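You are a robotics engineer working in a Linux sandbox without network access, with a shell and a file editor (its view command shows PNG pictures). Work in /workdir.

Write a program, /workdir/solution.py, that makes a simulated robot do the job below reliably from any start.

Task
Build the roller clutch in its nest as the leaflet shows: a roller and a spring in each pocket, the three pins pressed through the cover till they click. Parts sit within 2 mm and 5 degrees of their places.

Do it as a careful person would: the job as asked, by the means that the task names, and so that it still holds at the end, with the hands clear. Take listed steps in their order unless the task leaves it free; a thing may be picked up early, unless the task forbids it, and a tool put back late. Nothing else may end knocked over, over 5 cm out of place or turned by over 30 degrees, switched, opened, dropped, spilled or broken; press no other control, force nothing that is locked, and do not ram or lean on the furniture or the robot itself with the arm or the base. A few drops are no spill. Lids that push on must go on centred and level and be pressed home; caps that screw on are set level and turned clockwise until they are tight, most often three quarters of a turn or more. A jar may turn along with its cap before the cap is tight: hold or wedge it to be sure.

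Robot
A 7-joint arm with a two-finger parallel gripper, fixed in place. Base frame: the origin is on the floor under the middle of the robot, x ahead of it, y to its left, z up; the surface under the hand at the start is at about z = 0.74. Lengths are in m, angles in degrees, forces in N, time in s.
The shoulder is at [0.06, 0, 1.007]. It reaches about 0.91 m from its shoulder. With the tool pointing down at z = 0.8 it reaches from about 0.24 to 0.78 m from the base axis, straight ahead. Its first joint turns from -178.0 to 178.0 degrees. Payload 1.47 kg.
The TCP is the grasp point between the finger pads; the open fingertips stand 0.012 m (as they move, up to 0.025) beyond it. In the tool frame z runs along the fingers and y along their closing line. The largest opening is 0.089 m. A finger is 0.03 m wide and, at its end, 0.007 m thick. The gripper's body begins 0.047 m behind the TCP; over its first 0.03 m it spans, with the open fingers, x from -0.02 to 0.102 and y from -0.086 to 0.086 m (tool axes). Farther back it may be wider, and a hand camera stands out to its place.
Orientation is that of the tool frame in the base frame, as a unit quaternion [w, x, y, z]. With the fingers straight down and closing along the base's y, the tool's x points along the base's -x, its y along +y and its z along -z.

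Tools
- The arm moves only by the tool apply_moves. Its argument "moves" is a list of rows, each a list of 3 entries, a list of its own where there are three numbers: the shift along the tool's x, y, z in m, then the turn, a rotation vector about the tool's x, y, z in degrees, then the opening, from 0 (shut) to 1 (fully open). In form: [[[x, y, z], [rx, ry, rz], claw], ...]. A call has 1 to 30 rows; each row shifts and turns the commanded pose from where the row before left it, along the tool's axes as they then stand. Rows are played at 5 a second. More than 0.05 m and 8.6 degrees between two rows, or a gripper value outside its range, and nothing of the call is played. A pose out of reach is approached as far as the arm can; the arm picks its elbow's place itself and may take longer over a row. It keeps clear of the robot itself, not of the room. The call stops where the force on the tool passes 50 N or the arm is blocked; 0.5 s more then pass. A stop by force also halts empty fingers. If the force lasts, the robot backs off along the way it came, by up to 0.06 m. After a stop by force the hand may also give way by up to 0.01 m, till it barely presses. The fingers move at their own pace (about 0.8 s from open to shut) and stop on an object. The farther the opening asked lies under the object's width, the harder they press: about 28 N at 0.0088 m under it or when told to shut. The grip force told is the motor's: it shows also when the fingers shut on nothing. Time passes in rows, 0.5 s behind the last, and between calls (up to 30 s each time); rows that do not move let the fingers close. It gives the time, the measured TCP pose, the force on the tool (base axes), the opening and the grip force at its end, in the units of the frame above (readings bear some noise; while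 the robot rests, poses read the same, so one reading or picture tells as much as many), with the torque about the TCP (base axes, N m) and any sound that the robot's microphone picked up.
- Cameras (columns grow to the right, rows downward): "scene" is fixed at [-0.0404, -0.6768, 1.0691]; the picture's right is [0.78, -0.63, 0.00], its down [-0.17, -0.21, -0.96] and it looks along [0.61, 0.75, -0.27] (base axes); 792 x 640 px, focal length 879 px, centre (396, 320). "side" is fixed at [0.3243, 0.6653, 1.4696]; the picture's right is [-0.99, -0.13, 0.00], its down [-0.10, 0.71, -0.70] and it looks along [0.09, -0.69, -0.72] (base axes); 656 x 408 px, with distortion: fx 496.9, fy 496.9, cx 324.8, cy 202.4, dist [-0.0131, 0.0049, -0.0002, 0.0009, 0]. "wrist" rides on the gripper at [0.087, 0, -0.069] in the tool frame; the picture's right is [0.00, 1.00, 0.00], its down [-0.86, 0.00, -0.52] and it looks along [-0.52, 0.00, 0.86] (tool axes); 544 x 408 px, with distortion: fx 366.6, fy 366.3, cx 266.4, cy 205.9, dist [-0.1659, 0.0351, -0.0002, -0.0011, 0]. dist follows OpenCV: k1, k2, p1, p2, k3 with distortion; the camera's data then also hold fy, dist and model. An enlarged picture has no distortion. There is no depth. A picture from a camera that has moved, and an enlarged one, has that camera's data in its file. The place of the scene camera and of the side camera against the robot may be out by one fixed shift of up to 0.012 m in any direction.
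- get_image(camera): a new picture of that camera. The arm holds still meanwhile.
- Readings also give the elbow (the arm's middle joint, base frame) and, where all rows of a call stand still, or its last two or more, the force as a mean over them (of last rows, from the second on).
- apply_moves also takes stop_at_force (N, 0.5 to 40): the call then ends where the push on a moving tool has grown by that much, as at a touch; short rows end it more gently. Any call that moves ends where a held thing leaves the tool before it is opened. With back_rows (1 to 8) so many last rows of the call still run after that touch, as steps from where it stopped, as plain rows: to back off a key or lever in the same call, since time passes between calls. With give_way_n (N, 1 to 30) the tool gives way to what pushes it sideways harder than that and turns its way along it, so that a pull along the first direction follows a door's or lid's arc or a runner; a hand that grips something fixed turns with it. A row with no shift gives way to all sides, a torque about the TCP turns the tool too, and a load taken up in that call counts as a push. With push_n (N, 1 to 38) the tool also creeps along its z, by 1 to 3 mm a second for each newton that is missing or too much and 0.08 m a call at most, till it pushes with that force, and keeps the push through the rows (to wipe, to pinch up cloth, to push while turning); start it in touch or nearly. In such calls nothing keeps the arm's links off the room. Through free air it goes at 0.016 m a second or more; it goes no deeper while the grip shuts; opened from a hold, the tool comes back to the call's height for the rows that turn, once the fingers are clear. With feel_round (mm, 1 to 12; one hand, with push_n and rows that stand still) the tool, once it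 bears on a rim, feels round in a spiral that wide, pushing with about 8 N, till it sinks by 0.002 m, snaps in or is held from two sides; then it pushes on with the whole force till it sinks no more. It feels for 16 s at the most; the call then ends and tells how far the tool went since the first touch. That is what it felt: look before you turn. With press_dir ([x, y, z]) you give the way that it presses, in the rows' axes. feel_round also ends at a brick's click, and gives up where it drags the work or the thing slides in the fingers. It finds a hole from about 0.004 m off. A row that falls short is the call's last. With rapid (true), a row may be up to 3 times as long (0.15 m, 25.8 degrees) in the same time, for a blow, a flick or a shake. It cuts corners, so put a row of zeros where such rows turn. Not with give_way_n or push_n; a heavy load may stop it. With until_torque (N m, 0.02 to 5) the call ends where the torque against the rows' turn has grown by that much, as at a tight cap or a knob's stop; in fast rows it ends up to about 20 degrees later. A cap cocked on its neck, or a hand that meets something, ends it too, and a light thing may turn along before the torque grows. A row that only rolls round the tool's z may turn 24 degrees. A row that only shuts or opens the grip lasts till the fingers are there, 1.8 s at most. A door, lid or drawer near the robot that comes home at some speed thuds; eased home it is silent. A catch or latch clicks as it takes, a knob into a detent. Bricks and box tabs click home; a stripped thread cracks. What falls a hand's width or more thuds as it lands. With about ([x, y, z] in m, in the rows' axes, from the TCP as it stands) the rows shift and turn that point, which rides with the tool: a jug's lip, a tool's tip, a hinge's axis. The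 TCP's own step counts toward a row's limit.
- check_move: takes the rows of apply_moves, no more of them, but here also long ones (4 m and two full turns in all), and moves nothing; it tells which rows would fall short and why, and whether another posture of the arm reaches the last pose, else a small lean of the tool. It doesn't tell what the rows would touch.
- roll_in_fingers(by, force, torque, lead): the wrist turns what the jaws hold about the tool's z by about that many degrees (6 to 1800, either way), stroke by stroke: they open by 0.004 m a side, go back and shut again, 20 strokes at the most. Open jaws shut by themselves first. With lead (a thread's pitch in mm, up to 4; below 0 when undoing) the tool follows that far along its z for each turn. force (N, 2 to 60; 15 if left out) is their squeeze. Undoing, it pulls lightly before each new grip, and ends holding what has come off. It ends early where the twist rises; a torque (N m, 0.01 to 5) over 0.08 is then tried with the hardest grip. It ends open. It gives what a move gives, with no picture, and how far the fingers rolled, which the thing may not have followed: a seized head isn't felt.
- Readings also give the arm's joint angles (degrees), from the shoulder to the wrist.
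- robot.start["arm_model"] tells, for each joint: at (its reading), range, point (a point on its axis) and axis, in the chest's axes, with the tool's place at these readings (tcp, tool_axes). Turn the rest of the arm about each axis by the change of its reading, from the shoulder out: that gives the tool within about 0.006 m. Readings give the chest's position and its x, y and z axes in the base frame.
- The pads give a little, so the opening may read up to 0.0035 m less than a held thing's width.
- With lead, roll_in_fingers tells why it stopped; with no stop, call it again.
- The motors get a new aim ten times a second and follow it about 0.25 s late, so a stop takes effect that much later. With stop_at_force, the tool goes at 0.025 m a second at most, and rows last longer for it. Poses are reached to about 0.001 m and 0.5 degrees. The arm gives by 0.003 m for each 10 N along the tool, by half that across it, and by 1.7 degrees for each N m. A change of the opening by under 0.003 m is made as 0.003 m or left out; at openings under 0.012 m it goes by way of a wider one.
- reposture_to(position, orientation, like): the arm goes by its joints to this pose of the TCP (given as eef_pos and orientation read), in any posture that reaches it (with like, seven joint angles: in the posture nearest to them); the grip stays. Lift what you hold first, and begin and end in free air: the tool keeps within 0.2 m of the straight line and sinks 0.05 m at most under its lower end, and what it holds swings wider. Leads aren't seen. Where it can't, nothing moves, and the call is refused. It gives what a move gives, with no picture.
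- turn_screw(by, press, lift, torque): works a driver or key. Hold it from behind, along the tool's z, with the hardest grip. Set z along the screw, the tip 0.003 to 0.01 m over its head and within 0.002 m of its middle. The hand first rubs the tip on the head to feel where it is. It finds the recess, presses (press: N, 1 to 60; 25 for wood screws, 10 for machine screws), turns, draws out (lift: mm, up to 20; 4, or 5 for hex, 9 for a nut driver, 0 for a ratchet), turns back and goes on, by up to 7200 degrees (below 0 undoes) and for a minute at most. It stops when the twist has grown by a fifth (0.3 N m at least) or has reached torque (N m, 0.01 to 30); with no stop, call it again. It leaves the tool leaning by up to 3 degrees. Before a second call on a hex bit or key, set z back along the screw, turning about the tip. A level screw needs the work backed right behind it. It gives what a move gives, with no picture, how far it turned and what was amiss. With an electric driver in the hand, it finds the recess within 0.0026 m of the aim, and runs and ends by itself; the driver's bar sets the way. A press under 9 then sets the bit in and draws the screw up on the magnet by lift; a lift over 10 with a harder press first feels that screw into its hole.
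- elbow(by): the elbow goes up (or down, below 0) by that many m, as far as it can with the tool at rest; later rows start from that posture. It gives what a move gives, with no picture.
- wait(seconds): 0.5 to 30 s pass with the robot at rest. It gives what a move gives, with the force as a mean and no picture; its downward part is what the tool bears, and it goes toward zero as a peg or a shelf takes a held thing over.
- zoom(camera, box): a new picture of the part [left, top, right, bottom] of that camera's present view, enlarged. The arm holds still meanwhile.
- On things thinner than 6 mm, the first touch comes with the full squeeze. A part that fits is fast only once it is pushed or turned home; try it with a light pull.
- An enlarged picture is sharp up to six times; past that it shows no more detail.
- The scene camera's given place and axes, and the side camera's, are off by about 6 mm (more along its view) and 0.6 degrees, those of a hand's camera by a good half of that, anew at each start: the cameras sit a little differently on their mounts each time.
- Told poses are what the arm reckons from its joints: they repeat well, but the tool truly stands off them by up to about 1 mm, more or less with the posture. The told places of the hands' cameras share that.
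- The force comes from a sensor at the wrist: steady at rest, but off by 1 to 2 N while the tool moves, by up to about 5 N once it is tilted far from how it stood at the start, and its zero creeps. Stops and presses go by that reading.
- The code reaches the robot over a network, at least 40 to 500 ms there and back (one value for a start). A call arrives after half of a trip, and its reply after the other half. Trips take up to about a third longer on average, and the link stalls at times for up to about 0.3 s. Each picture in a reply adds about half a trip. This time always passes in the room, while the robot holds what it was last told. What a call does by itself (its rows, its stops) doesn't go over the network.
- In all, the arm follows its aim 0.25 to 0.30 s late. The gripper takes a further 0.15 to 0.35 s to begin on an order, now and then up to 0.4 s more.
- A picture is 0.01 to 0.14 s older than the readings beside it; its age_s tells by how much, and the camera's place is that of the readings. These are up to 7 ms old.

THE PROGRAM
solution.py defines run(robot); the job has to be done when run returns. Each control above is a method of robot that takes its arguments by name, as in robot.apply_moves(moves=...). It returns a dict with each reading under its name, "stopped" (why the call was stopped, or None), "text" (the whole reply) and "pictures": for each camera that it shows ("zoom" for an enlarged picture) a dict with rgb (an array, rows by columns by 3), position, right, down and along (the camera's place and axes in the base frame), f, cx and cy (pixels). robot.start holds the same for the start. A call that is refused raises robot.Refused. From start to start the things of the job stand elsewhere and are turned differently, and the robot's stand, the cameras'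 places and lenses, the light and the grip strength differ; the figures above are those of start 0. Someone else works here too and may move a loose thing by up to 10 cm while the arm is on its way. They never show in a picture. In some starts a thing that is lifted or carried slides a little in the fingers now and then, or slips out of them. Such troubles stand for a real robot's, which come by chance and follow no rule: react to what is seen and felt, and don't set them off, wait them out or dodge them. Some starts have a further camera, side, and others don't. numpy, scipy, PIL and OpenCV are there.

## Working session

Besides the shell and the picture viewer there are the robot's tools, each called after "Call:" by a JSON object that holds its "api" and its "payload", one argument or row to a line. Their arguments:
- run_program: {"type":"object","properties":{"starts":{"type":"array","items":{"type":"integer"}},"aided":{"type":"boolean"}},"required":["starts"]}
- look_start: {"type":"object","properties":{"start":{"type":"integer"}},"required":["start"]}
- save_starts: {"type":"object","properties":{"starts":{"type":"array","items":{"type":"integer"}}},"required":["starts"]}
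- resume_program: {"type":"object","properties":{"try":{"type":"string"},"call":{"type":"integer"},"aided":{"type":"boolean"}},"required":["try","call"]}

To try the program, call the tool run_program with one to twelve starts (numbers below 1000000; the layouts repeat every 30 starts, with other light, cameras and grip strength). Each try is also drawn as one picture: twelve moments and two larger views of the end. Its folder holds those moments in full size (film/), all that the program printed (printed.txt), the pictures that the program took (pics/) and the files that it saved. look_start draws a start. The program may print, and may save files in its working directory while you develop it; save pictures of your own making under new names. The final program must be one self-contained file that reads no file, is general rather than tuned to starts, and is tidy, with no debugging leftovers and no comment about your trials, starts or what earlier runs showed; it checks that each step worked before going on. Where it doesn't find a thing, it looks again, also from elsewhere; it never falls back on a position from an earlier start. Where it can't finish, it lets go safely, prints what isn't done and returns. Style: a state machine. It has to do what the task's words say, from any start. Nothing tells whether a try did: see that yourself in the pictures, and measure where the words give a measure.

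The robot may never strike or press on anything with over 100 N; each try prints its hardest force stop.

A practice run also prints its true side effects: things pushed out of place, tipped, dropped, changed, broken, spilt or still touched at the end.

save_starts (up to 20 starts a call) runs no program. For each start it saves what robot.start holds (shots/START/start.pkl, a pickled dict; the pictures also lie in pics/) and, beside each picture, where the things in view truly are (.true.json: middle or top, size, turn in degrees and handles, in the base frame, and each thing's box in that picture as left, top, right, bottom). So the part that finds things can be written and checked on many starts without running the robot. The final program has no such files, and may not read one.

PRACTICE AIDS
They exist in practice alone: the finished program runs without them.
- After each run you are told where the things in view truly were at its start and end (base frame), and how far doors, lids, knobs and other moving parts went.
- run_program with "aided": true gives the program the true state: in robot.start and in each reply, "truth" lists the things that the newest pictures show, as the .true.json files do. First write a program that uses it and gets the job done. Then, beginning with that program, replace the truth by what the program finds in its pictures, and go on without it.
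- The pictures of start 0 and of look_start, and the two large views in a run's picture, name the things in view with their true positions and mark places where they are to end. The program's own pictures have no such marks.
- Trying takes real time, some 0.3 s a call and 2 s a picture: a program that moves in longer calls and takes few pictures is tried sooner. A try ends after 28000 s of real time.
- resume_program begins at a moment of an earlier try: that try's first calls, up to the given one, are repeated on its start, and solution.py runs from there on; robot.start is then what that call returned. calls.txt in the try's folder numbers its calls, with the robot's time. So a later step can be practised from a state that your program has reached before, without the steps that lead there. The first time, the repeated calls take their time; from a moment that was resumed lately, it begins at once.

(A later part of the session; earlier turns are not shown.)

Call:
{"api": "run_program", "payload": {
  "starts": [114,100,97,96,99,102,104,110,101,109,116,92],
  "aided": true
}}

```text
start 114: the program ran to its end; ended at 1082 s after 644 calls; force stops 0; side effects: none; picture: runs/028_start114/film.png
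truly, at the start (base frame, m): clutch roller middle [0.731, 0.094, 0.749], turned 73.0 degrees; accordion spring middle [0.614, 0.104, 0.749], turned -53.0 degrees; clutch roller middle [0.633, -0.341, 0.749], turned 84.0 degrees; accordion spring middle [0.693, -0.341, 0.749], turned 94.0 degrees; clutch roller middle [0.519, 0.065, 0.749], turned -73.0 degrees; accordion spring middle [0.472, -0.153, 0.749], turned 37.0 degrees; clutch roller middle [0.41, 0.114, 0.749], turned 83.0 degrees; accordion spring middle [0.612, -0.13, 0.749], turned 119.0 degrees; clutch roller middle [0.719, -0.061, 0.749], turned 140.0 degrees; accordion spring middle [0.693, -0.157, 0.749], turned 95.0 degrees; clutch roller middle [0.711, -0.309, 0.749], turned 92.0 degrees; accordion spring middle [0.337, -0.045, 0.749], turned -42.0 degrees; bronze thrust ring middle [0.403, -0.327, 0.744], turned 28.0 degrees; inner race middle [0.444, -0.556, 0.757], turned 176.0 degrees; clutch cover middle [0.534, -0.392, 0.748], turned 79.0 degrees; locking pin middle [0.45, -0.5, 0.752], turned -8.0 degrees
truly, at the end (base frame, m): clutch roller middle [0.567, -0.26, 0.773], turned 69.0 degrees; clutch roller middle [0.542, -0.245, 0.773], turned 152.0 degrees; accordion spring middle [0.547, -0.255, 0.773], turned -149.0 degrees; clutch roller middle [0.594, -0.216, 0.773], turned -48.0 degrees; accordion spring middle [0.588, -0.205, 0.773], turned 30.0 degrees; clutch roller middle [0.594, -0.245, 0.773], turned 29.0 degrees; accordion spring middle [0.6, -0.236, 0.773], turned 152.0 degrees; clutch roller middle [0.541, -0.215, 0.773], turned -170.0 degrees; accordion spring middle [0.578, -0.261, 0.773], turned 88.0 degrees; clutch roller middle [0.568, -0.2, 0.773], turned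 63.0 degrees; accordion spring middle [0.536, -0.225, 0.773], turned -30.0 degrees; bronze thrust ring middle [0.568, -0.231, 0.76], turned 37.0 degrees; inner race middle [0.568, -0.23, 0.781], turned -148.0 degrees; clutch cover middle [0.568, -0.23, 0.793], turned 150.0 degrees; locking pin middle [0.584, -0.191, 0.787], turned -71.0 degrees; locking pin middle [0.594, -0.263, 0.786], turned -60.0 degrees
pick: the fingers closed to 0.0 mm, not on the ring
The clutch is built.

start 100: the program ran to its end; ended at 1100 s after 755 calls; force stops 0; side effects: none; picture: runs/028_start100/film.png
truly, at the start (base frame, m): clutch roller middle [0.48, 0.152, 0.749], turned -168.0 degrees; accordion spring middle [0.377, 0.29, 0.749], turned 101.0 degrees; clutch roller middle [0.716, 0.412, 0.749], turned 12.0 degrees; accordion spring middle [0.724, 0.294, 0.749], turned -54.0 degrees; clutch roller middle [0.677, 0.221, 0.749], turned 144.0 degrees; accordion spring middle [0.738, 0.469, 0.749], turned 92.0 degrees; clutch roller middle [0.3, 0.409, 0.749], turned 2.0 degrees; accordion spring middle [0.456, 0.333, 0.749], turned 167.0 degrees; clutch roller middle [0.417, 0.216, 0.749], turned 21.0 degrees; accordion spring middle [0.672, 0.314, 0.749], turned -154.0 degrees; clutch roller middle [0.412, 0.463, 0.749], turned -150.0 degrees; accordion spring middle [0.693, 0.375, 0.749], turned 126.0 degrees; bronze thrust ring middle [0.421, 0.078, 0.744], turned -106.0 degrees; inner race middle [0.818, 0.018, 0.757], turned 63.0 degrees; clutch cover middle [0.595, 0.078, 0.748], turned 5.0 degrees; locking pin middle [0.673, 0.066, 0.752], turned 94.0 degrees
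truly, at the end (base frame, m): clutch roller middle [0.542, 0.255, 0.773], turned -157.0 degrees; accordion spring middle [0.579, 0.239, 0.773], turned 90.0 degrees; clutch roller middle [0.594, 0.284, 0.773], turned -49.0 degrees; accordion spring middle [0.6, 0.264, 0.773], turned -30.0 degrees; clutch roller middle [0.594, 0.254, 0.773], turned 88.0 degrees; accordion spring middle [0.557, 0.3, 0.773], turned 88.0 degrees; clutch roller middle [0.568, 0.24, 0.773], turned 29.0 degrees; accordion spring middle [0.547, 0.245, 0.773], turned -150.0 degrees; clutch roller middle [0.542, 0.284, 0.773], turned -37.0 degrees; accordion spring middle [0.536, 0.275, 0.773], turned 150.0 degrees; clutch roller middle [0.568, 0.3, 0.773], turned -109.0 degrees; accordion spring middle [0.589, 0.295, 0.773], turned -151.0 degrees; bronze thrust ring middle [0.568, 0.269, 0.76], turned -88.0 degrees; inner race middle [0.568, 0.27, 0.781], turned 46.0 degrees; clutch cover middle [0.568, 0.27, 0.793], turned 30.0 degrees; locking pin middle [0.594, 0.237, 0.786], turned -148.0 degrees
insert: the part slipped out of the fingers
carry: the part slipped out of the fingers
The clutch is built.

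start 97: the program ran to its end; ended at 1218 s after 805 calls; force stops 0; side effects: none; picture: runs/028_start97/film.png
truly, at the start (base frame, m): clutch roller middle [0.731, 0.231, 0.749], turned 139.0 degrees; accordion spring middle [0.64, 0.233, 0.749], turned -103.0 degrees; clutch roller middle [0.475, -0.119, 0.749], turned 55.0 degrees; accordion spring middle [0.452, 0.123, 0.749], turned 22.0 degrees; clutch roller middle [0.689, 0.283, 0.749], turned 39.0 degrees; accordion spring middle [0.489, 0.344, 0.749], turned -1.0 degrees; clutch roller middle [0.389, 0.184, 0.749], turned 109.0 degrees; accordion spring middle [0.662, 0.329, 0.749], turned 72.0 degrees; clutch roller middle [0.808, 0.311, 0.749], turned -82.0 degrees; accordion spring middle [0.437, 0.077, 0.749], turned 164.0 degrees; clutch roller middle [0.658, 0.204, 0.746], turned -107.0 degrees; accordion spring middle [0.588, 0.12, 0.749], turned 103.0 degrees; bronze thrust ring middle [0.695, 0.126, 0.744], turned -146.0 degrees; inner race middle [0.453, -0.193, 0.757], turned -125.0 degrees; clutch cover middle [0.645, -0.16, 0.748], turned -153.0 degrees; locking pin middle [0.415, -0.032, 0.752], turned -133.0 degrees
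truly, at the end (base frame, m): clutch roller middle [0.594, 0.005, 0.773], turned -142.0 degrees; accordion spring middle [0.6, 0.014, 0.773], turned 150.0 degrees; clutch roller middle [0.542, 0.005, 0.773], turned 111.0 degrees; accordion spring middle [0.547, -0.004, 0.773], turned 33.0 degrees; clutch roller middle [0.542, 0.035, 0.773], turned -8.0 degrees; accordion spring middle [0.536, 0.027, 0.773], turned -28.0 degrees; clutch roller middle [0.568, -0.01, 0.773], turned 172.0 degrees; accordion spring middle [0.579, -0.01, 0.773], turned 91.0 degrees; clutch roller middle [0.568, 0.05, 0.773], turned 72.0 degrees; accordion spring middle [0.557, 0.051, 0.773], turned 90.0 degrees; clutch roller middle [0.594, 0.036, 0.773], turned 46.0 degrees; accordion spring middle [0.589, 0.045, 0.773], turned -148.0 degrees; bronze thrust ring middle [0.569, 0.02, 0.76], turned 139.0 degrees; inner race middle [0.569, 0.02, 0.781], turned -93.0 degrees; clutch cover middle [0.568, 0.02, 0.793], turned -90.0 degrees; locking pin middle [0.594, -0.013, 0.786], turned -135.0 degrees
pick: the fingers closed to 0.0 mm, not on the ring
carry: the part slipped out of the fingers
carry: the part slipped out of the fingers
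The clutch is built.

start 96: the program ran to its end; ended at 1264 s after 800 calls; force stops 0; side effects: none; picture: runs/028_start96/film.png
truly, at the start (base frame, m): clutch roller middle [0.359, 0.336, 0.749], turned -66.0 degrees; accordion spring middle [0.601, 0.43, 0.749], turned 131.0 degrees; clutch roller middle [0.572, 0.212, 0.749], turned -107.0 degrees; accordion spring middle [0.419, 0.468, 0.749], turned -128.0 degrees; clutch roller middle [0.401, 0.297, 0.749], turned 143.0 degrees; accordion spring middle [0.707, 0.14, 0.749], turned 63.0 degrees; clutch roller middle [0.503, 0.45, 0.749], turned 107.0 degrees; accordion spring middle [0.427, -0.003, 0.749], turned -19.0 degrees; clutch roller middle [0.438, 0.221, 0.749], turned -159.0 degrees; accordion spring middle [0.735, 0.173, 0.749], turned 116.0 degrees; clutch roller middle [0.452, 0.281, 0.749], turned -66.0 degrees; accordion spring middle [0.643, 0.036, 0.749], turned -10.0 degrees; bronze thrust ring middle [0.71, 0.073, 0.744], turned -152.0 degrees; inner race middle [0.435, -0.102, 0.757], turned 65.0 degrees; clutch cover middle [0.624, -0.063, 0.748], turned -143.0 degrees; locking pin middle [0.513, -0.333, 0.752], turned 47.0 degrees
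truly, at the end (base frame, m): clutch roller middle [0.595, 0.134, 0.773], turned -91.0 degrees; accordion spring middle [0.547, 0.095, 0.773], turned 31.0 degrees; clutch roller middle [0.568, 0.149, 0.773], turned -51.0 degrees; accordion spring middle [0.557, 0.15, 0.773], turned -90.0 degrees; clutch roller middle [0.595, 0.105, 0.773], turned 69.0 degrees; accordion spring middle [0.536, 0.126, 0.773], turned -30.0 degrees; clutch roller middle [0.542, 0.135, 0.773], turned -9.0 degrees; accordion spring middle [0.578, 0.089, 0.773], turned 89.0 degrees; clutch roller middle [0.568, 0.089, 0.773], turned -98.0 degrees; accordion spring middle [0.6, 0.114, 0.773], turned -31.0 degrees; clutch roller middle [0.542, 0.104, 0.773], turned -74.0 degrees; bronze thrust ring middle [0.568, 0.119, 0.76], turned 155.0 degrees; inner race middle [0.569, 0.119, 0.781], turned 97.0 degrees; clutch cover middle [0.569, 0.12, 0.793], turned -90.0 degrees; locking pin middle [0.527, 0.114, 0.787], turned 94.0 degrees; locking pin middle [0.594, 0.087, 0.786], turned -6.0 degrees
insert: the ring does not go into its place
insert: the ring does not go into its place
The clutch is built.

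start 99: the program ran to its end; ended at 1158 s after 680 calls; force stops 0; side effects: none; picture: runs/028_start99/film.png
truly, at the start (base frame, m): clutch roller middle [0.394, 0.244, 0.749], turned -119.0 degrees; accordion spring middle [0.721, 0.29, 0.749], turned 88.0 degrees; clutch roller middle [0.431, 0.274, 0.749], turned 69.0 degrees; accordion spring middle [0.532, 0.456, 0.749], turned 120.0 degrees; clutch roller middle [0.459, 0.436, 0.749], turned 53.0 degrees; accordion spring middle [0.501, 0.17, 0.749], turned -98.0 degrees; clutch roller middle [0.408, 0.137, 0.749], turned 59.0 degrees; accordion spring middle [0.445, 0.352, 0.749], turned 113.0 degrees; clutch roller middle [0.51, 0.103, 0.749], turned -178.0 degrees; accordion spring middle [0.569, 0.038, 0.749], turned -32.0 degrees; clutch roller middle [0.449, -0.041, 0.749], turned 56.0 degrees; accordion spring middle [0.779, 0.162, 0.749], turned 97.0 degrees; bronze thrust ring middle [0.506, -0.139, 0.744], turned -153.0 degrees; inner race middle [0.565, -0.286, 0.757], turned -24.0 degrees; clutch cover middle [0.633, -0.072, 0.748], turned 105.0 degrees; locking pin middle [0.518, -0.06, 0.752], turned -169.0 degrees
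truly, at the end (base frame, m): clutch roller middle [0.618, 0.09, 0.773], turned -70.0 degrees; accordion spring middle [0.639, 0.144, 0.773], turned 30.0 degrees; clutch roller middle [0.592, 0.135, 0.773], turned -3.0 degrees; accordion spring middle [0.586, 0.126, 0.773], turned 149.0 degrees; clutch roller middle [0.592, 0.104, 0.773], turned 26.0 degrees; accordion spring middle [0.598, 0.095, 0.773], turned -150.0 degrees; clutch roller middle [0.644, 0.105, 0.773], turned 12.0 degrees; accordion spring middle [0.629, 0.089, 0.773], turned 88.0 degrees; clutch roller middle [0.619, 0.149, 0.773], turned -96.0 degrees; accordion spring middle [0.65, 0.114, 0.773], turned -32.0 degrees; clutch roller middle [0.644, 0.135, 0.773], turned 86.0 degrees; accordion spring middle [0.607, 0.15, 0.773], turned 90.0 degrees; bronze thrust ring middle [0.619, 0.12, 0.76], turned -123.0 degrees; inner race middle [0.619, 0.12, 0.781], turned 17.0 degrees; clutch cover middle [0.619, 0.12, 0.793], turned 150.0 degrees; locking pin middle [0.577, 0.114, 0.786], turned -151.0 degrees
insert: the ring does not go into its place
The clutch is built.

start 102: the program ran to its end; ended at 641 s after 452 calls; force stops 0; side effects: none; picture: runs/028_start102/film.png
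truly, at the start (base frame, m): clutch roller middle [0.399, 0.467, 0.749], turned -155.0 degrees; accordion spring middle [0.596, 0.304, 0.749], turned -99.0 degrees; clutch roller middle [0.607, 0.556, 0.749], turned -153.0 degrees; accordion spring middle [0.736, 0.405, 0.749], turned 128.0 degrees; clutch roller middle [0.717, 0.183, 0.749], turned -89.0 degrees; accordion spring middle [0.668, 0.412, 0.749], turned -96.0 degrees; clutch roller middle [0.723, 0.149, 0.749], turned -127.0 degrees; accordion spring middle [0.731, 0.3, 0.749], turned -162.0 degrees; clutch roller middle [0.702, 0.333, 0.749], turned -57.0 degrees; accordion spring middle [0.434, 0.272, 0.749], turned 68.0 degrees; clutch roller middle [0.666, 0.367, 0.749], turned 169.0 degrees; accordion spring middle [0.45, 0.232, 0.749], turned 145.0 degrees; bronze thrust ring middle [0.39, 0.036, 0.744], turned -178.0 degrees; inner race middle [0.441, -0.221, 0.757], turned -171.0 degrees; clutch cover middle [0.663, -0.008, 0.748], turned -156.0 degrees; locking pin middle [0.537, 0.005, 0.752], turned -36.0 degrees
truly, at the end (base frame, m): clutch roller middle [0.569, 0.249, 0.773], turned -110.0 degrees; accordion spring middle [0.596, 0.304, 0.749], turned -99.0 degrees; clutch roller middle [0.453, 0.477, 0.746], turned -151.0 degrees; accordion spring middle [0.736, 0.405, 0.749], turned 128.0 degrees; clutch roller middle [0.717, 0.183, 0.749], turned -89.0 degrees; accordion spring middle [0.668, 0.412, 0.749], turned -96.0 degrees; clutch roller middle [0.723, 0.149, 0.749], turned -127.0 degrees; accordion spring middle [0.731, 0.3, 0.749], turned -162.0 degrees; clutch roller middle [0.702, 0.333, 0.749], turned -57.0 degrees; accordion spring middle [0.434, 0.272, 0.749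], turned 68.0 degrees; clutch roller middle [0.666, 0.367, 0.749], turned 169.0 degrees; accordion spring middle [0.45, 0.232, 0.749], turned 145.0 degrees; bronze thrust ring middle [0.568, 0.22, 0.76], turned 179.0 degrees; inner race middle [0.568, 0.219, 0.781], turned -118.0 degrees; clutch cover middle [0.663, -0.008, 0.748], turned -156.0 degrees; locking pin middle [0.537, 0.005, 0.752], turned -36.0 degrees
insert: the ring does not go into its place
insert: the ring does not go into its place
pick: the fingers closed to 0.0 mm, not on the ring
set_down: there is no free spot on the bench
set_down: there is no free spot on the bench
set_down: there is no free spot on the bench
set_down: there is no free spot on the bench
set_down: there is no free spot on the bench
set_down: there is no free spot on the bench
set_down: there is no free spot on the bench
set_down: there is no free spot on the bench
set_down: there is no free spot on the bench
set_down: there is no free spot on the bench
Not done: roller, roller, roller, roller, roller, spring, spring, spring, spring, spring, spring, cover, pin, pin, pin

start 104: the program ran to its end; ended at 1266 s after 859 calls; force stops 0; side effects: none; picture: runs/028_start104/film.png
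truly, at the start (base frame, m): clutch roller middle [0.747, 0.329, 0.749], turned -80.0 degrees; accordion spring middle [0.342, 0.228, 0.749], turned 38.0 degrees; clutch roller middle [0.553, 0.5, 0.749], turned 52.0 degrees; accordion spring middle [0.68, 0.093, 0.749], turned -115.0 degrees; clutch roller middle [0.426, 0.184, 0.749], turned -119.0 degrees; accordion spring middle [0.671, 0.327, 0.749], turned -55.0 degrees; clutch roller middle [0.482, 0.529, 0.749], turned 170.0 degrees; accordion spring middle [0.649, 0.198, 0.749], turned -104.0 degrees; clutch roller middle [0.391, 0.193, 0.749], turned 18.0 degrees; accordion spring middle [0.714, 0.233, 0.749], turned 34.0 degrees; clutch roller middle [0.66, 0.237, 0.749], turned -66.0 degrees; accordion spring middle [0.714, 0.341, 0.749], turned -54.0 degrees; bronze thrust ring middle [0.421, 0.078, 0.744], turned -13.0 degrees; inner race middle [0.446, -0.174, 0.757], turned 40.0 degrees; clutch cover middle [0.609, -0.017, 0.748], turned -55.0 degrees; locking pin middle [0.432, -0.031, 0.752], turned -137.0 degrees
truly, at the end (base frame, m): clutch roller middle [0.569, 0.139, 0.773], turned -59.0 degrees; accordion spring middle [0.547, 0.145, 0.773], turned 32.0 degrees; accordion spring middle [0.58, 0.139, 0.773], turned -90.0 degrees; clutch roller middle [0.594, 0.154, 0.773], turned -171.0 degrees; accordion spring middle [0.6, 0.163, 0.773], turned 151.0 degrees; clutch roller middle [0.594, 0.185, 0.773], turned -173.0 degrees; accordion spring middle [0.589, 0.195, 0.773], turned -151.0 degrees; clutch roller middle [0.542, 0.154, 0.773], turned 17.0 degrees; accordion spring middle [0.557, 0.201, 0.773], turned -90.0 degrees; clutch roller middle [0.542, 0.185, 0.773], turned -146.0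 degrees; accordion spring middle [0.536, 0.175, 0.773], turned -30.0 degrees; bronze thrust ring middle [0.568, 0.17, 0.76], turned -4.0 degrees; inner race middle [0.568, 0.169, 0.781], turned 78.0 degrees; clutch cover middle [0.568, 0.169, 0.793], turned -90.0 degrees; locking pin middle [0.594, 0.137, 0.786], turned 171.0 degrees; locking pin middle [0.584, 0.209, 0.787], turned 27.0 degrees
approach: the roller is not where it was seen
The clutch is built.

start 110: the program ran to its end; ended at 896 s after 616 calls; force stops 0; side effects: none; picture: runs/028_start110/film.png
truly, at the start (base frame, m): clutch roller middle [0.672, 0.163, 0.749], turned -25.0 degrees; accordion spring middle [0.763, 0.321, 0.749], turned -170.0 degrees; clutch roller middle [0.719, 0.142, 0.749], turned -63.0 degrees; accordion spring middle [0.529, 0.405, 0.749], turned -133.0 degrees; clutch roller middle [0.697, -0.003, 0.749], turned 87.0 degrees; accordion spring middle [0.679, 0.258, 0.749], turned -166.0 degrees; clutch roller middle [0.718, 0.264, 0.749], turned 149.0 degrees; accordion spring middle [0.698, 0.229, 0.749], turned -4.0 degrees; clutch roller middle [0.679, 0.198, 0.749], turned -51.0 degrees; accordion spring middle [0.463, 0.246, 0.749], turned 123.0 degrees; clutch roller middle [0.42, 0.181, 0.749], turned 109.0 degrees; accordion spring middle [0.716, 0.043, 0.749], turned -141.0 degrees; bronze thrust ring middle [0.427, 0.018, 0.744], turned -69.0 degrees; inner race middle [0.414, 0.105, 0.757], turned 107.0 degrees; clutch cover middle [0.594, -0.105, 0.748], turned -178.0 degrees; locking pin middle [0.702, -0.066, 0.752], turned -14.0 degrees
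truly, at the end (base frame, m): clutch roller middle [0.594, 0.055, 0.773], turned -66.0 degrees; accordion spring middle [0.536, 0.076, 0.773], turned 151.0 degrees; clutch roller middle [0.595, 0.085, 0.773], turned -87.0 degrees; clutch roller middle [0.568, 0.04, 0.773], turned 174.0 degrees; accordion spring middle [0.579, 0.039, 0.773], turned -91.0 degrees; clutch roller middle [0.541, 0.085, 0.773], turned 117.0 degrees; accordion spring middle [0.589, 0.095, 0.773], turned 29.0 degrees; clutch roller middle [0.542, 0.055, 0.773], turned -21.0 degrees; accordion spring middle [0.6, 0.064, 0.773], turned 149.0 degrees; clutch roller middle [0.569, 0.1, 0.773], turned -8.0 degrees; accordion spring middle [0.547, 0.045, 0.773], turned -150.0 degrees; bronze thrust ring middle [0.568, 0.07, 0.76], turned -61.0 degrees; inner race middle [0.569, 0.07, 0.781], turned 94.0 degrees; clutch cover middle [0.569, 0.07, 0.793], turned 150.0 degrees; locking pin middle [0.527, 0.064, 0.786], turned -7.0 degrees; locking pin middle [0.584, 0.109, 0.787], turned -8.0 degrees
The clutch is built.

start 101: the program ran to its end; ended at 1284 s after 886 calls; force stops 0; side effects: none; picture: runs/028_start101/film.png
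truly, at the start (base frame, m): clutch roller middle [0.423, 0.498, 0.749], turned 97.0 degrees; accordion spring middle [0.461, 0.288, 0.749], turned 133.0 degrees; clutch roller middle [0.695, 0.316, 0.749], turned 103.0 degrees; accordion spring middle [0.682, 0.202, 0.749], turned -179.0 degrees; clutch roller middle [0.532, 0.043, 0.749], turned -109.0 degrees; accordion spring middle [0.375, 0.392, 0.749], turned -118.0 degrees; clutch roller middle [0.557, 0.106, 0.749], turned -87.0 degrees; accordion spring middle [0.442, 0.366, 0.749], turned 66.0 degrees; clutch roller middle [0.681, 0.398, 0.749], turned 59.0 degrees; accordion spring middle [0.706, 0.478, 0.749], turned -109.0 degrees; clutch roller middle [0.43, 0.305, 0.749], turned 81.0 degrees; accordion spring middle [0.697, 0.246, 0.749], turned 142.0 degrees; bronze thrust ring middle [0.422, 0.221, 0.744], turned -129.0 degrees; inner race middle [0.703, -0.119, 0.757], turned -104.0 degrees; clutch cover middle [0.674, 0.054, 0.748], turned 119.0 degrees; locking pin middle [0.605, 0.14, 0.752], turned 16.0 degrees
truly, at the end (base frame, m): clutch roller middle [0.594, 0.235, 0.773], turned 131.0 degrees; accordion spring middle [0.579, 0.189, 0.773], turned -91.0 degrees; clutch roller middle [0.568, 0.25, 0.773], turned -74.0 degrees; accordion spring middle [0.599, 0.213, 0.773], turned 148.0 degrees; clutch roller middle [0.542, 0.205, 0.773], turned -90.0 degrees; accordion spring middle [0.547, 0.195, 0.773], turned -151.0 degrees; clutch roller middle [0.542, 0.235, 0.773], turned -121.0 degrees; accordion spring middle [0.589, 0.245, 0.773], turned 29.0 degrees; clutch roller middle [0.594, 0.204, 0.773], turned -3.0 degrees; accordion spring middle [0.557, 0.25, 0.773], turned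 -91.0 degrees; clutch roller middle [0.569, 0.189, 0.773], turned 163.0 degrees; accordion spring middle [0.536, 0.225, 0.773], turned -30.0 degrees; bronze thrust ring middle [0.568, 0.22, 0.76], turned -135.0 degrees; inner race middle [0.568, 0.22, 0.781], turned -73.0 degrees; clutch cover middle [0.568, 0.22, 0.793], turned 150.0 degrees; locking pin middle [0.594, 0.187, 0.786], turned -166.0 degrees
carry: the part slipped out of the fingers
carry: the part slipped out of the fingers
The clutch is built.

start 109: the program ran to its end; ended at 1096 s after 749 calls; force stops 0; side effects: none; picture: runs/028_start109/film.png
truly, at the start (base frame, m): clutch roller middle [0.607, -0.125, 0.749], turned 174.0 degrees; accordion spring middle [0.714, 0.33, 0.749], turned 143.0 degrees; clutch roller middle [0.787, 0.234, 0.749], turned -40.0 degrees; accordion spring middle [0.76, 0.201, 0.749], turned 37.0 degrees; clutch roller middle [0.694, -0.098, 0.749], turned -57.0 degrees; accordion spring middle [0.758, -0.08, 0.749], turned 1.0 degrees; clutch roller middle [0.559, 0.126, 0.749], turned 157.0 degrees; accordion spring middle [0.801, 0.139, 0.749], turned -86.0 degrees; clutch roller middle [0.521, -0.044, 0.749], turned -7.0 degrees; accordion spring middle [0.567, 0.04, 0.749], turned 23.0 degrees; clutch roller middle [0.73, -0.118, 0.749], turned -67.0 degrees; accordion spring middle [0.549, 0.228, 0.749], turned -89.0 degrees; bronze thrust ring middle [0.534, -0.177, 0.744], turned 121.0 degrees; inner race middle [0.502, 0.042, 0.757], turned -9.0 degrees; clutch cover middle [0.574, -0.356, 0.748], turned -114.0 degrees; locking pin middle [0.63, -0.252, 0.752], turned 142.0 degrees
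truly, at the end (base frame, m): clutch roller middle [0.669, -0.011, 0.773], turned -90.0 degrees; accordion spring middle [0.636, 0.026, 0.773], turned -30.0 degrees; clutch roller middle [0.667, 0.05, 0.773], turned 166.0 degrees; accordion spring middle [0.657, 0.051, 0.773], turned -90.0 degrees; clutch roller middle [0.694, 0.035, 0.773], turned -13.0 degrees; accordion spring middle [0.68, -0.011, 0.773], turned 90.0 degrees; clutch roller middle [0.641, 0.004, 0.773], turned 177.0 degrees; accordion spring middle [0.689, 0.045, 0.773], turned -150.0 degrees; clutch roller middle [0.694, 0.005, 0.773], turned -30.0 degrees; accordion spring middle [0.7, 0.014, 0.773], turned -30.0 degrees; clutch roller middle [0.641, 0.035, 0.773], turned -91.0 degrees; accordion spring middle [0.647, -0.005, 0.773], turned -150.0 degrees; bronze thrust ring middle [0.668, 0.02, 0.76], turned 143.0 degrees; inner race middle [0.669, 0.02, 0.781], turned -17.0 degrees; clutch cover middle [0.668, 0.02, 0.793], turned -90.0 degrees; locking pin middle [0.684, 0.059, 0.787], turned -129.0 degrees
approach: the pin is not where it was seen
The clutch is built.

start 116: the program ran to its end; ended at 2268 s after 1694 calls; force stops 0; side effects: none; picture: runs/028_start116/film.png
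truly, at the start (base frame, m): clutch roller middle [0.758, 0.315, 0.749], turned 9.0 degrees; accordion spring middle [0.442, 0.131, 0.749], turned -173.0 degrees; clutch roller middle [0.721, 0.15, 0.749], turned -65.0 degrees; accordion spring middle [0.741, 0.233, 0.749], turned 25.0 degrees; clutch roller middle [0.764, 0.427, 0.749], turned -113.0 degrees; accordion spring middle [0.735, 0.061, 0.749], turned -36.0 degrees; clutch roller middle [0.467, 0.097, 0.749], turned -41.0 degrees; accordion spring middle [0.424, 0.346, 0.749], turned 61.0 degrees; clutch roller middle [0.558, 0.019, 0.749], turned -79.0 degrees; accordion spring middle [0.76, 0.131, 0.749], turned -148.0 degrees; clutch roller middle [0.504, 0.1, 0.749], turned -144.0 degrees; accordion spring middle [0.482, 0.207, 0.749], turned 0.0 degrees; bronze thrust ring middle [0.475, -0.169, 0.744], turned -115.0 degrees; inner race middle [0.748, -0.123, 0.757], turned -174.0 degrees; clutch cover middle [0.398, -0.043, 0.748], turned 97.0 degrees; locking pin middle [0.485, -0.272, 0.752], turned 166.0 degrees
truly, at the end (base frame, m): clutch roller middle [0.617, 0.09, 0.773], turned 30.0 degrees; accordion spring middle [0.607, 0.15, 0.773], turned -90.0 degrees; clutch roller middle [0.644, 0.105, 0.773], turned -50.0 degrees; accordion spring middle [0.597, 0.094, 0.773], turned 30.0 degrees; clutch roller middle [0.592, 0.135, 0.773], turned 152.0 degrees; accordion spring middle [0.65, 0.114, 0.773], turned -31.0 degrees; clutch roller middle [0.618, 0.15, 0.773], turned 37.0 degrees; accordion spring middle [0.586, 0.125, 0.773], turned -30.0 degrees; clutch roller middle [0.644, 0.136, 0.773], turned -171.0 degrees; accordion spring middle [0.79, 0.18, 0.744], turned 131.0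 degrees; clutch roller middle [0.592, 0.105, 0.773], turned -130.0 degrees; accordion spring middle [0.629, 0.089, 0.773], turned 90.0 degrees; bronze thrust ring middle [0.618, 0.119, 0.76], turned -76.0 degrees; inner race middle [0.619, 0.12, 0.781], turned -152.0 degrees; clutch cover middle [0.398, -0.043, 0.748], turned 97.0 degrees; locking pin middle [0.485, -0.272, 0.752], turned 166.0 degrees
pick: the fingers closed to 0.0 mm, not on the ring
carry: the part slipped out of the fingers
approach: the spring cannot be grasped where it is
approach: the spring cannot be grasped where it is
approach: the spring cannot be grasped where it is
approach: the spring cannot be grasped where it is
approach: the spring cannot be grasped where it is
approach: the spring cannot be grasped where it is
approach: the spring cannot be grasped where it is
No spring can be found and fetched.
Not done: spring, cover, pin, pin, pin

start 92: the program ran to its end; ended at 881 s after 577 calls; force stops 0; side effects: none; picture: runs/028_start92/film.png
truly, at the start (base frame, m): clutch roller middle [0.598, 0.052, 0.749], turned -180.0 degrees; accordion spring middle [0.568, 0.27, 0.749], turned 19.0 degrees; clutch roller middle [0.739, 0.286, 0.749], turned 175.0 degrees; accordion spring middle [0.691, 0.296, 0.749], turned -21.0 degrees; clutch roller middle [0.483, 0.057, 0.749], turned -32.0 degrees; accordion spring middle [0.438, 0.377, 0.749], turned -34.0 degrees; clutch roller middle [0.302, 0.281, 0.749], turned 1.0 degrees; accordion spring middle [0.653, 0.299, 0.745], turned -2.0 degrees; clutch roller middle [0.556, 0.03, 0.749], turned 107.0 degrees; accordion spring middle [0.729, 0.228, 0.749], turned -101.0 degrees; clutch roller middle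 [0.393, 0.307, 0.749], turned -169.0 degrees; accordion spring middle [0.419, 0.255, 0.749], turned -157.0 degrees; bronze thrust ring middle [0.73, 0.019, 0.744], turned 95.0 degrees; inner race middle [0.504, -0.097, 0.757], turned 14.0 degrees; clutch cover middle [0.483, -0.257, 0.748], turned 9.0 degrees; locking pin middle [0.594, -0.098, 0.752], turned 12.0 degrees
truly, at the end (base frame, m): clutch roller middle [0.542, 0.185, 0.773], turned 141.0 degrees; accordion spring middle [0.589, 0.195, 0.773], turned 29.0 degrees; clutch roller middle [0.568, 0.14, 0.773], turned -106.0 degrees; accordion spring middle [0.536, 0.176, 0.773], turned -28.0 degrees; clutch roller middle [0.594, 0.185, 0.773], turned -8.0 degrees; accordion spring middle [0.579, 0.14, 0.773], turned 90.0 degrees; clutch roller middle [0.568, 0.201, 0.773], turned 43.0 degrees; accordion spring middle [0.557, 0.2, 0.773], turned 88.0 degrees; clutch roller middle [0.594, 0.155, 0.773], turned 73.0 degrees; accordion spring middle [0.6, 0.164, 0.773], turned -30.0 degrees; clutch roller middle [0.542, 0.155, 0.773], turned -177.0 degrees; accordion spring middle [0.547, 0.145, 0.773], turned -152.0 degrees; bronze thrust ring middle [0.568, 0.17, 0.76], turned -15.0 degrees; inner race middle [0.568, 0.17, 0.781], turned 52.0 degrees; clutch cover middle [0.568, 0.17, 0.793], turned 30.0 degrees; locking pin middle [0.584, 0.209, 0.787], turned 89.0 degrees
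The clutch is built.
```

```bash
cd /workdir && python3 dev/sum.py 028 | cut -c1-220 | head -150
```

```text
== 028_start100 cpu 150 MB 352 done 18 clock 1099.6
  
  !ring0#77 insert the part slipped [shift race1 p20] [shift roller5 p20] 
  !roller5#261 carry the part slipped [shift roller7 p0] [erect roller7 p63] [shift spring8 p43] [shift spring12 p10] [shift spring13 p10] [nudge spring9] [nudge spring13] 
  t 0.3 0.1 0.1 -0.3 -0.3 -0.5 | yaw -2.2(-2) 0.3(0) -0.1(0) 0.1(0) -0.3(0) -0.8(-1) -0.2(-38) | snaps 3
== 028_start101 cpu 191 MB 359 done 18 clock 1283.6
  [MISSED pin [605 140 12 ] r87 y16 0 t30] 
  !roller6#211 carry the part slipped [stray roller [589.9 234.1 50.2] y35 t88 s0.30] [erect roller6 p63] 
  !roller6#308 carry the part slipped [MISSED pin [605 140 12 ] r88 y16 0 t30] [shift roller6 p10] [shift roller7 p0] [erect roller7 p63] [shift spring8 p37] [slid spring8#469 x4.4 z1.6 r11 s0.31 true[0.2 0.1 1. ] t1] [n
  t -0.3 0.2 0.2 0.5 -0.5 -0.1 | yaw -0.7(-1) 0.4(-0) -0.9(-1) -0.8(-1) -2.2(-2) -0.7(-1) 0.0(-38) | snaps 3
== 028_start102 cpu 166 MB 359 done 3 clock 641.2
  [ring0 -0.,-1.6] 
  !ring0#78 insert the ring does not go into its place [ring0 -0.,-1.6] 
  !ring0#191 insert the ring does not go into its place 
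  !ring0#288 pick the fingers closed to 0.0 mm, not on the ring [ring0 0.,0.8] [shift roller3 p30] [slid roller3#439 x-2.2 z-2.5 r-9 s0.74 true[-0.3 0. -0.4] t0] 
  !roller3#439 set_down there is no free spot on the bench x10 
  t -0.3 | yaw | snaps 0
== 028_start104 cpu 222 MB 366 done 18 clock 1266.2
  [shift roller5 p20] [stray roller [557.9 197. 41.3] y-82 t98 s0.31] [unseen roller7#297] 
  !roller7#297 approach the roller is not where it was seen [stray roller [558. 197. 41.3] y-82 t98 s0.32] [MISSED roller [482 529 9 ] r370 y170 0 t0] [unseen roller7#370] x3 [shift roller7 p0] [shift spring8 p20] [nudge
  t -0.6 -0.4 0.4 0.8 -0.4 -0.4 | yaw -0.6(-0) 0.4(-0) 2.1(2) -0.1(-0) 1.1(1) -1.0(-1) -0.3(-38) | snaps 3
== 028_start109 cpu 153 MB 369 done 18 clock 1096.0
  [ring0 0.,0.8] [shift roller2 p20] [shift spring8 p10] [shift spring9 p10] [nudge spring11] [nudge spring12] [shift spring13 p20] [nudge spring13] [unseen pin17#644] 
  !pin17#644 approach the pin is not where it was seen [unseen pin17#708] 
  t 0.9 0.4 0.4 0.6 -0.4 -0.4 | yaw -0.3(-0) -0.4(-0) -0.1(-0) 0.0(-0) -0.2(-0) -0.4(-0) 0.5(-38) | snaps 3
== 028_start110 cpu 118 MB 374 done 18 clock 895.9
  [ring0 -0.8,-0.] [shift spring8 p0] [shift spring9 p20] [shift spring10 p10] 
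  t -0.5 -0.2 -0.4 0.1 0.5 -0. | yaw -0.1(-0) 1.1(1) 0.1(-0) -0.8(-1) -1.5(-1) -2.1(-2) -0.2(-38) | snaps 3
== 028_start114 cpu 138 MB 363 done 18 clock 1081.9
  
  !ring0#72 pick the fingers closed to 0.0 mm, not on the ring [slid race1#172 x0.8 z3.0 r-0 s0.70 true[-0. 0.3 3. ] t0] [shift spring8 p0] [shift spring9 p-10] [nudge spring13] [shift pin16 p50] [shift pin17 p10] 
  t 0.3 0.2 -0.3 -0.6 0.4 -0.4 | yaw 0.1(0) -0.3(0) 1.5(1) -2.3(-2) 2.2(2) -0.1(0) 0.1(-38) | snaps 3
== 028_start116 cpu 804 MB 378 done 13 clock 2267.8
  
  !ring0#76 pick the fingers closed to 0.0 mm, not on the ring [ring0 -0.8,-0.] [shift roller3 p30] [slid roller3#226 x-3.9 z-1.4 r-12 s0.59 true[-0.4 -1.3 -0.6] t0] [shift roller5 p20] 
  !roller7#342 carry the part slipped [shift roller7 p30] [erect roller7 p63] 
  !spring9#484 approach the spring cannot be grasped where it is [shift spring10 p10] [nudge spring10] 
  !spring11#637 approach the spring cannot be grasped where it is [nudge spring11] [stray spring [585.4 125.8 53.4] y151 t0 s0.33] 
  !spring13#830 approach the spring cannot be grasped where it is [stray spring [585.3 125.9 52.8] y151 t0 s0.32] [stray spring [585.2 125.8 52.8] y151 t0 s0.31] [unseen spring13#972] 
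  !spring13#976 approach the spring cannot be grasped where it is [nudge spring9] [stray spring [584.9 125. 53.2] y148 t0 s0.34] [stray spring [585.6 124.4 52.9] y149 t0 s0.32] [stray spring [584.3 125.5 53.2] y137 t0m s
  !spring13#1383 approach the spring cannot be grasped where it is [stray spring [584.1 125.5 53.1] y136 t0m s0.31] [unseen spring13#1458] [stray spring [584. 125.5 53.1] y136 t0m s0.30] 
  !spring13#1530 approach the spring cannot be grasped where it is [stray spring [585.6 124.4 52.8] y149 t0 s0.30] 
  !spring13#1606 approach the spring cannot be grasped where it is [stray spring [584. 125.5 
  t 0.7 0.1 0.1 0. 1.3 1.2 | yaw 1.4(2) 1.6(2) 1.3(2) 0.9(2) 0.5(1) | snaps 0
== 028_start92 cpu 87 MB 317 done 18 clock 881.3
  [shift roller5 p20] [shift spring8 p0] [erect spring8 p63] [spring13 0.,0. slant] 
  t 0. -0. -0.4 0.2 0.2 -0.2 | yaw -2.1(-2) 2.4(2) -1.9(-1) -0.1(-0) 0.1(-0) -0.7(-1) -0.4(-38) | snaps 3
== 028_start96 cpu 241 MB 372 done 18 clock 1264.2
  [ring0 0.,-1.6] 
  !ring0#80 insert the ring does not go into its place [ring0 -0.,-1.6] 
  !ring0#196 insert the ring does not go into its place [MISSED spring [643 36 9 ] r113 y-10 0 t0] [spring11 -0.8,-0.] [stray spring [535.2 125.8 53.9] y149 t0 s0.33] 
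  t 0.3 0.2 0.3 -0.7 0.2 -0.1 | yaw 0.0(1) 0.2(1) 1.1(2) -0.4(-0) -0.3(-0) -2.0(-1) -0.2(-38) | snaps 3
== 028_start97 cpu 198 MB 366 done 18 clock 1218.2
  
  !ring0#75 pick the fingers closed to 0.0 mm, not on the ring [unwind] [shift roller2 p30] [slid roller2#202 x-3.6 z-2.2 r-13 s0.59 true[ 0. -0.3 -0.2] t1] [shift roller7 p0] [erect roller7 p63] 
  !spring8#374 carry the part slipped [unwind] [shift spring9 p0] 
  !pin15#629 carry the part slipped 
  t 0.3 -0.5 -0.1 -0.2 0.3 0.5 | yaw -0.1(-0) 1.8(2) 2.0(3) 0.6(1) -0.5(-0) 1.5(2) -0.3(-38) | snaps 3
== 028_start99 cpu 126 MB 358 done 18 clock 1157.5
  [ring0 0.,-1.6] 
  !ring0#79 insert the ring does not go into its place [ring0 -0.8,0.] [shift spring8 p20] [nudge spring8] [shift spring9 p0] [shift spring13 p10] [shift pin17 p10] 
  t -0.6 -0.2 0.5 0.4 0.2 0. | yaw -0.4(0) -0.5(-1) -0.2(0) -2.3(-2) -2.1(-2) -0.6(0) -0.3(-38) | snaps 3
```

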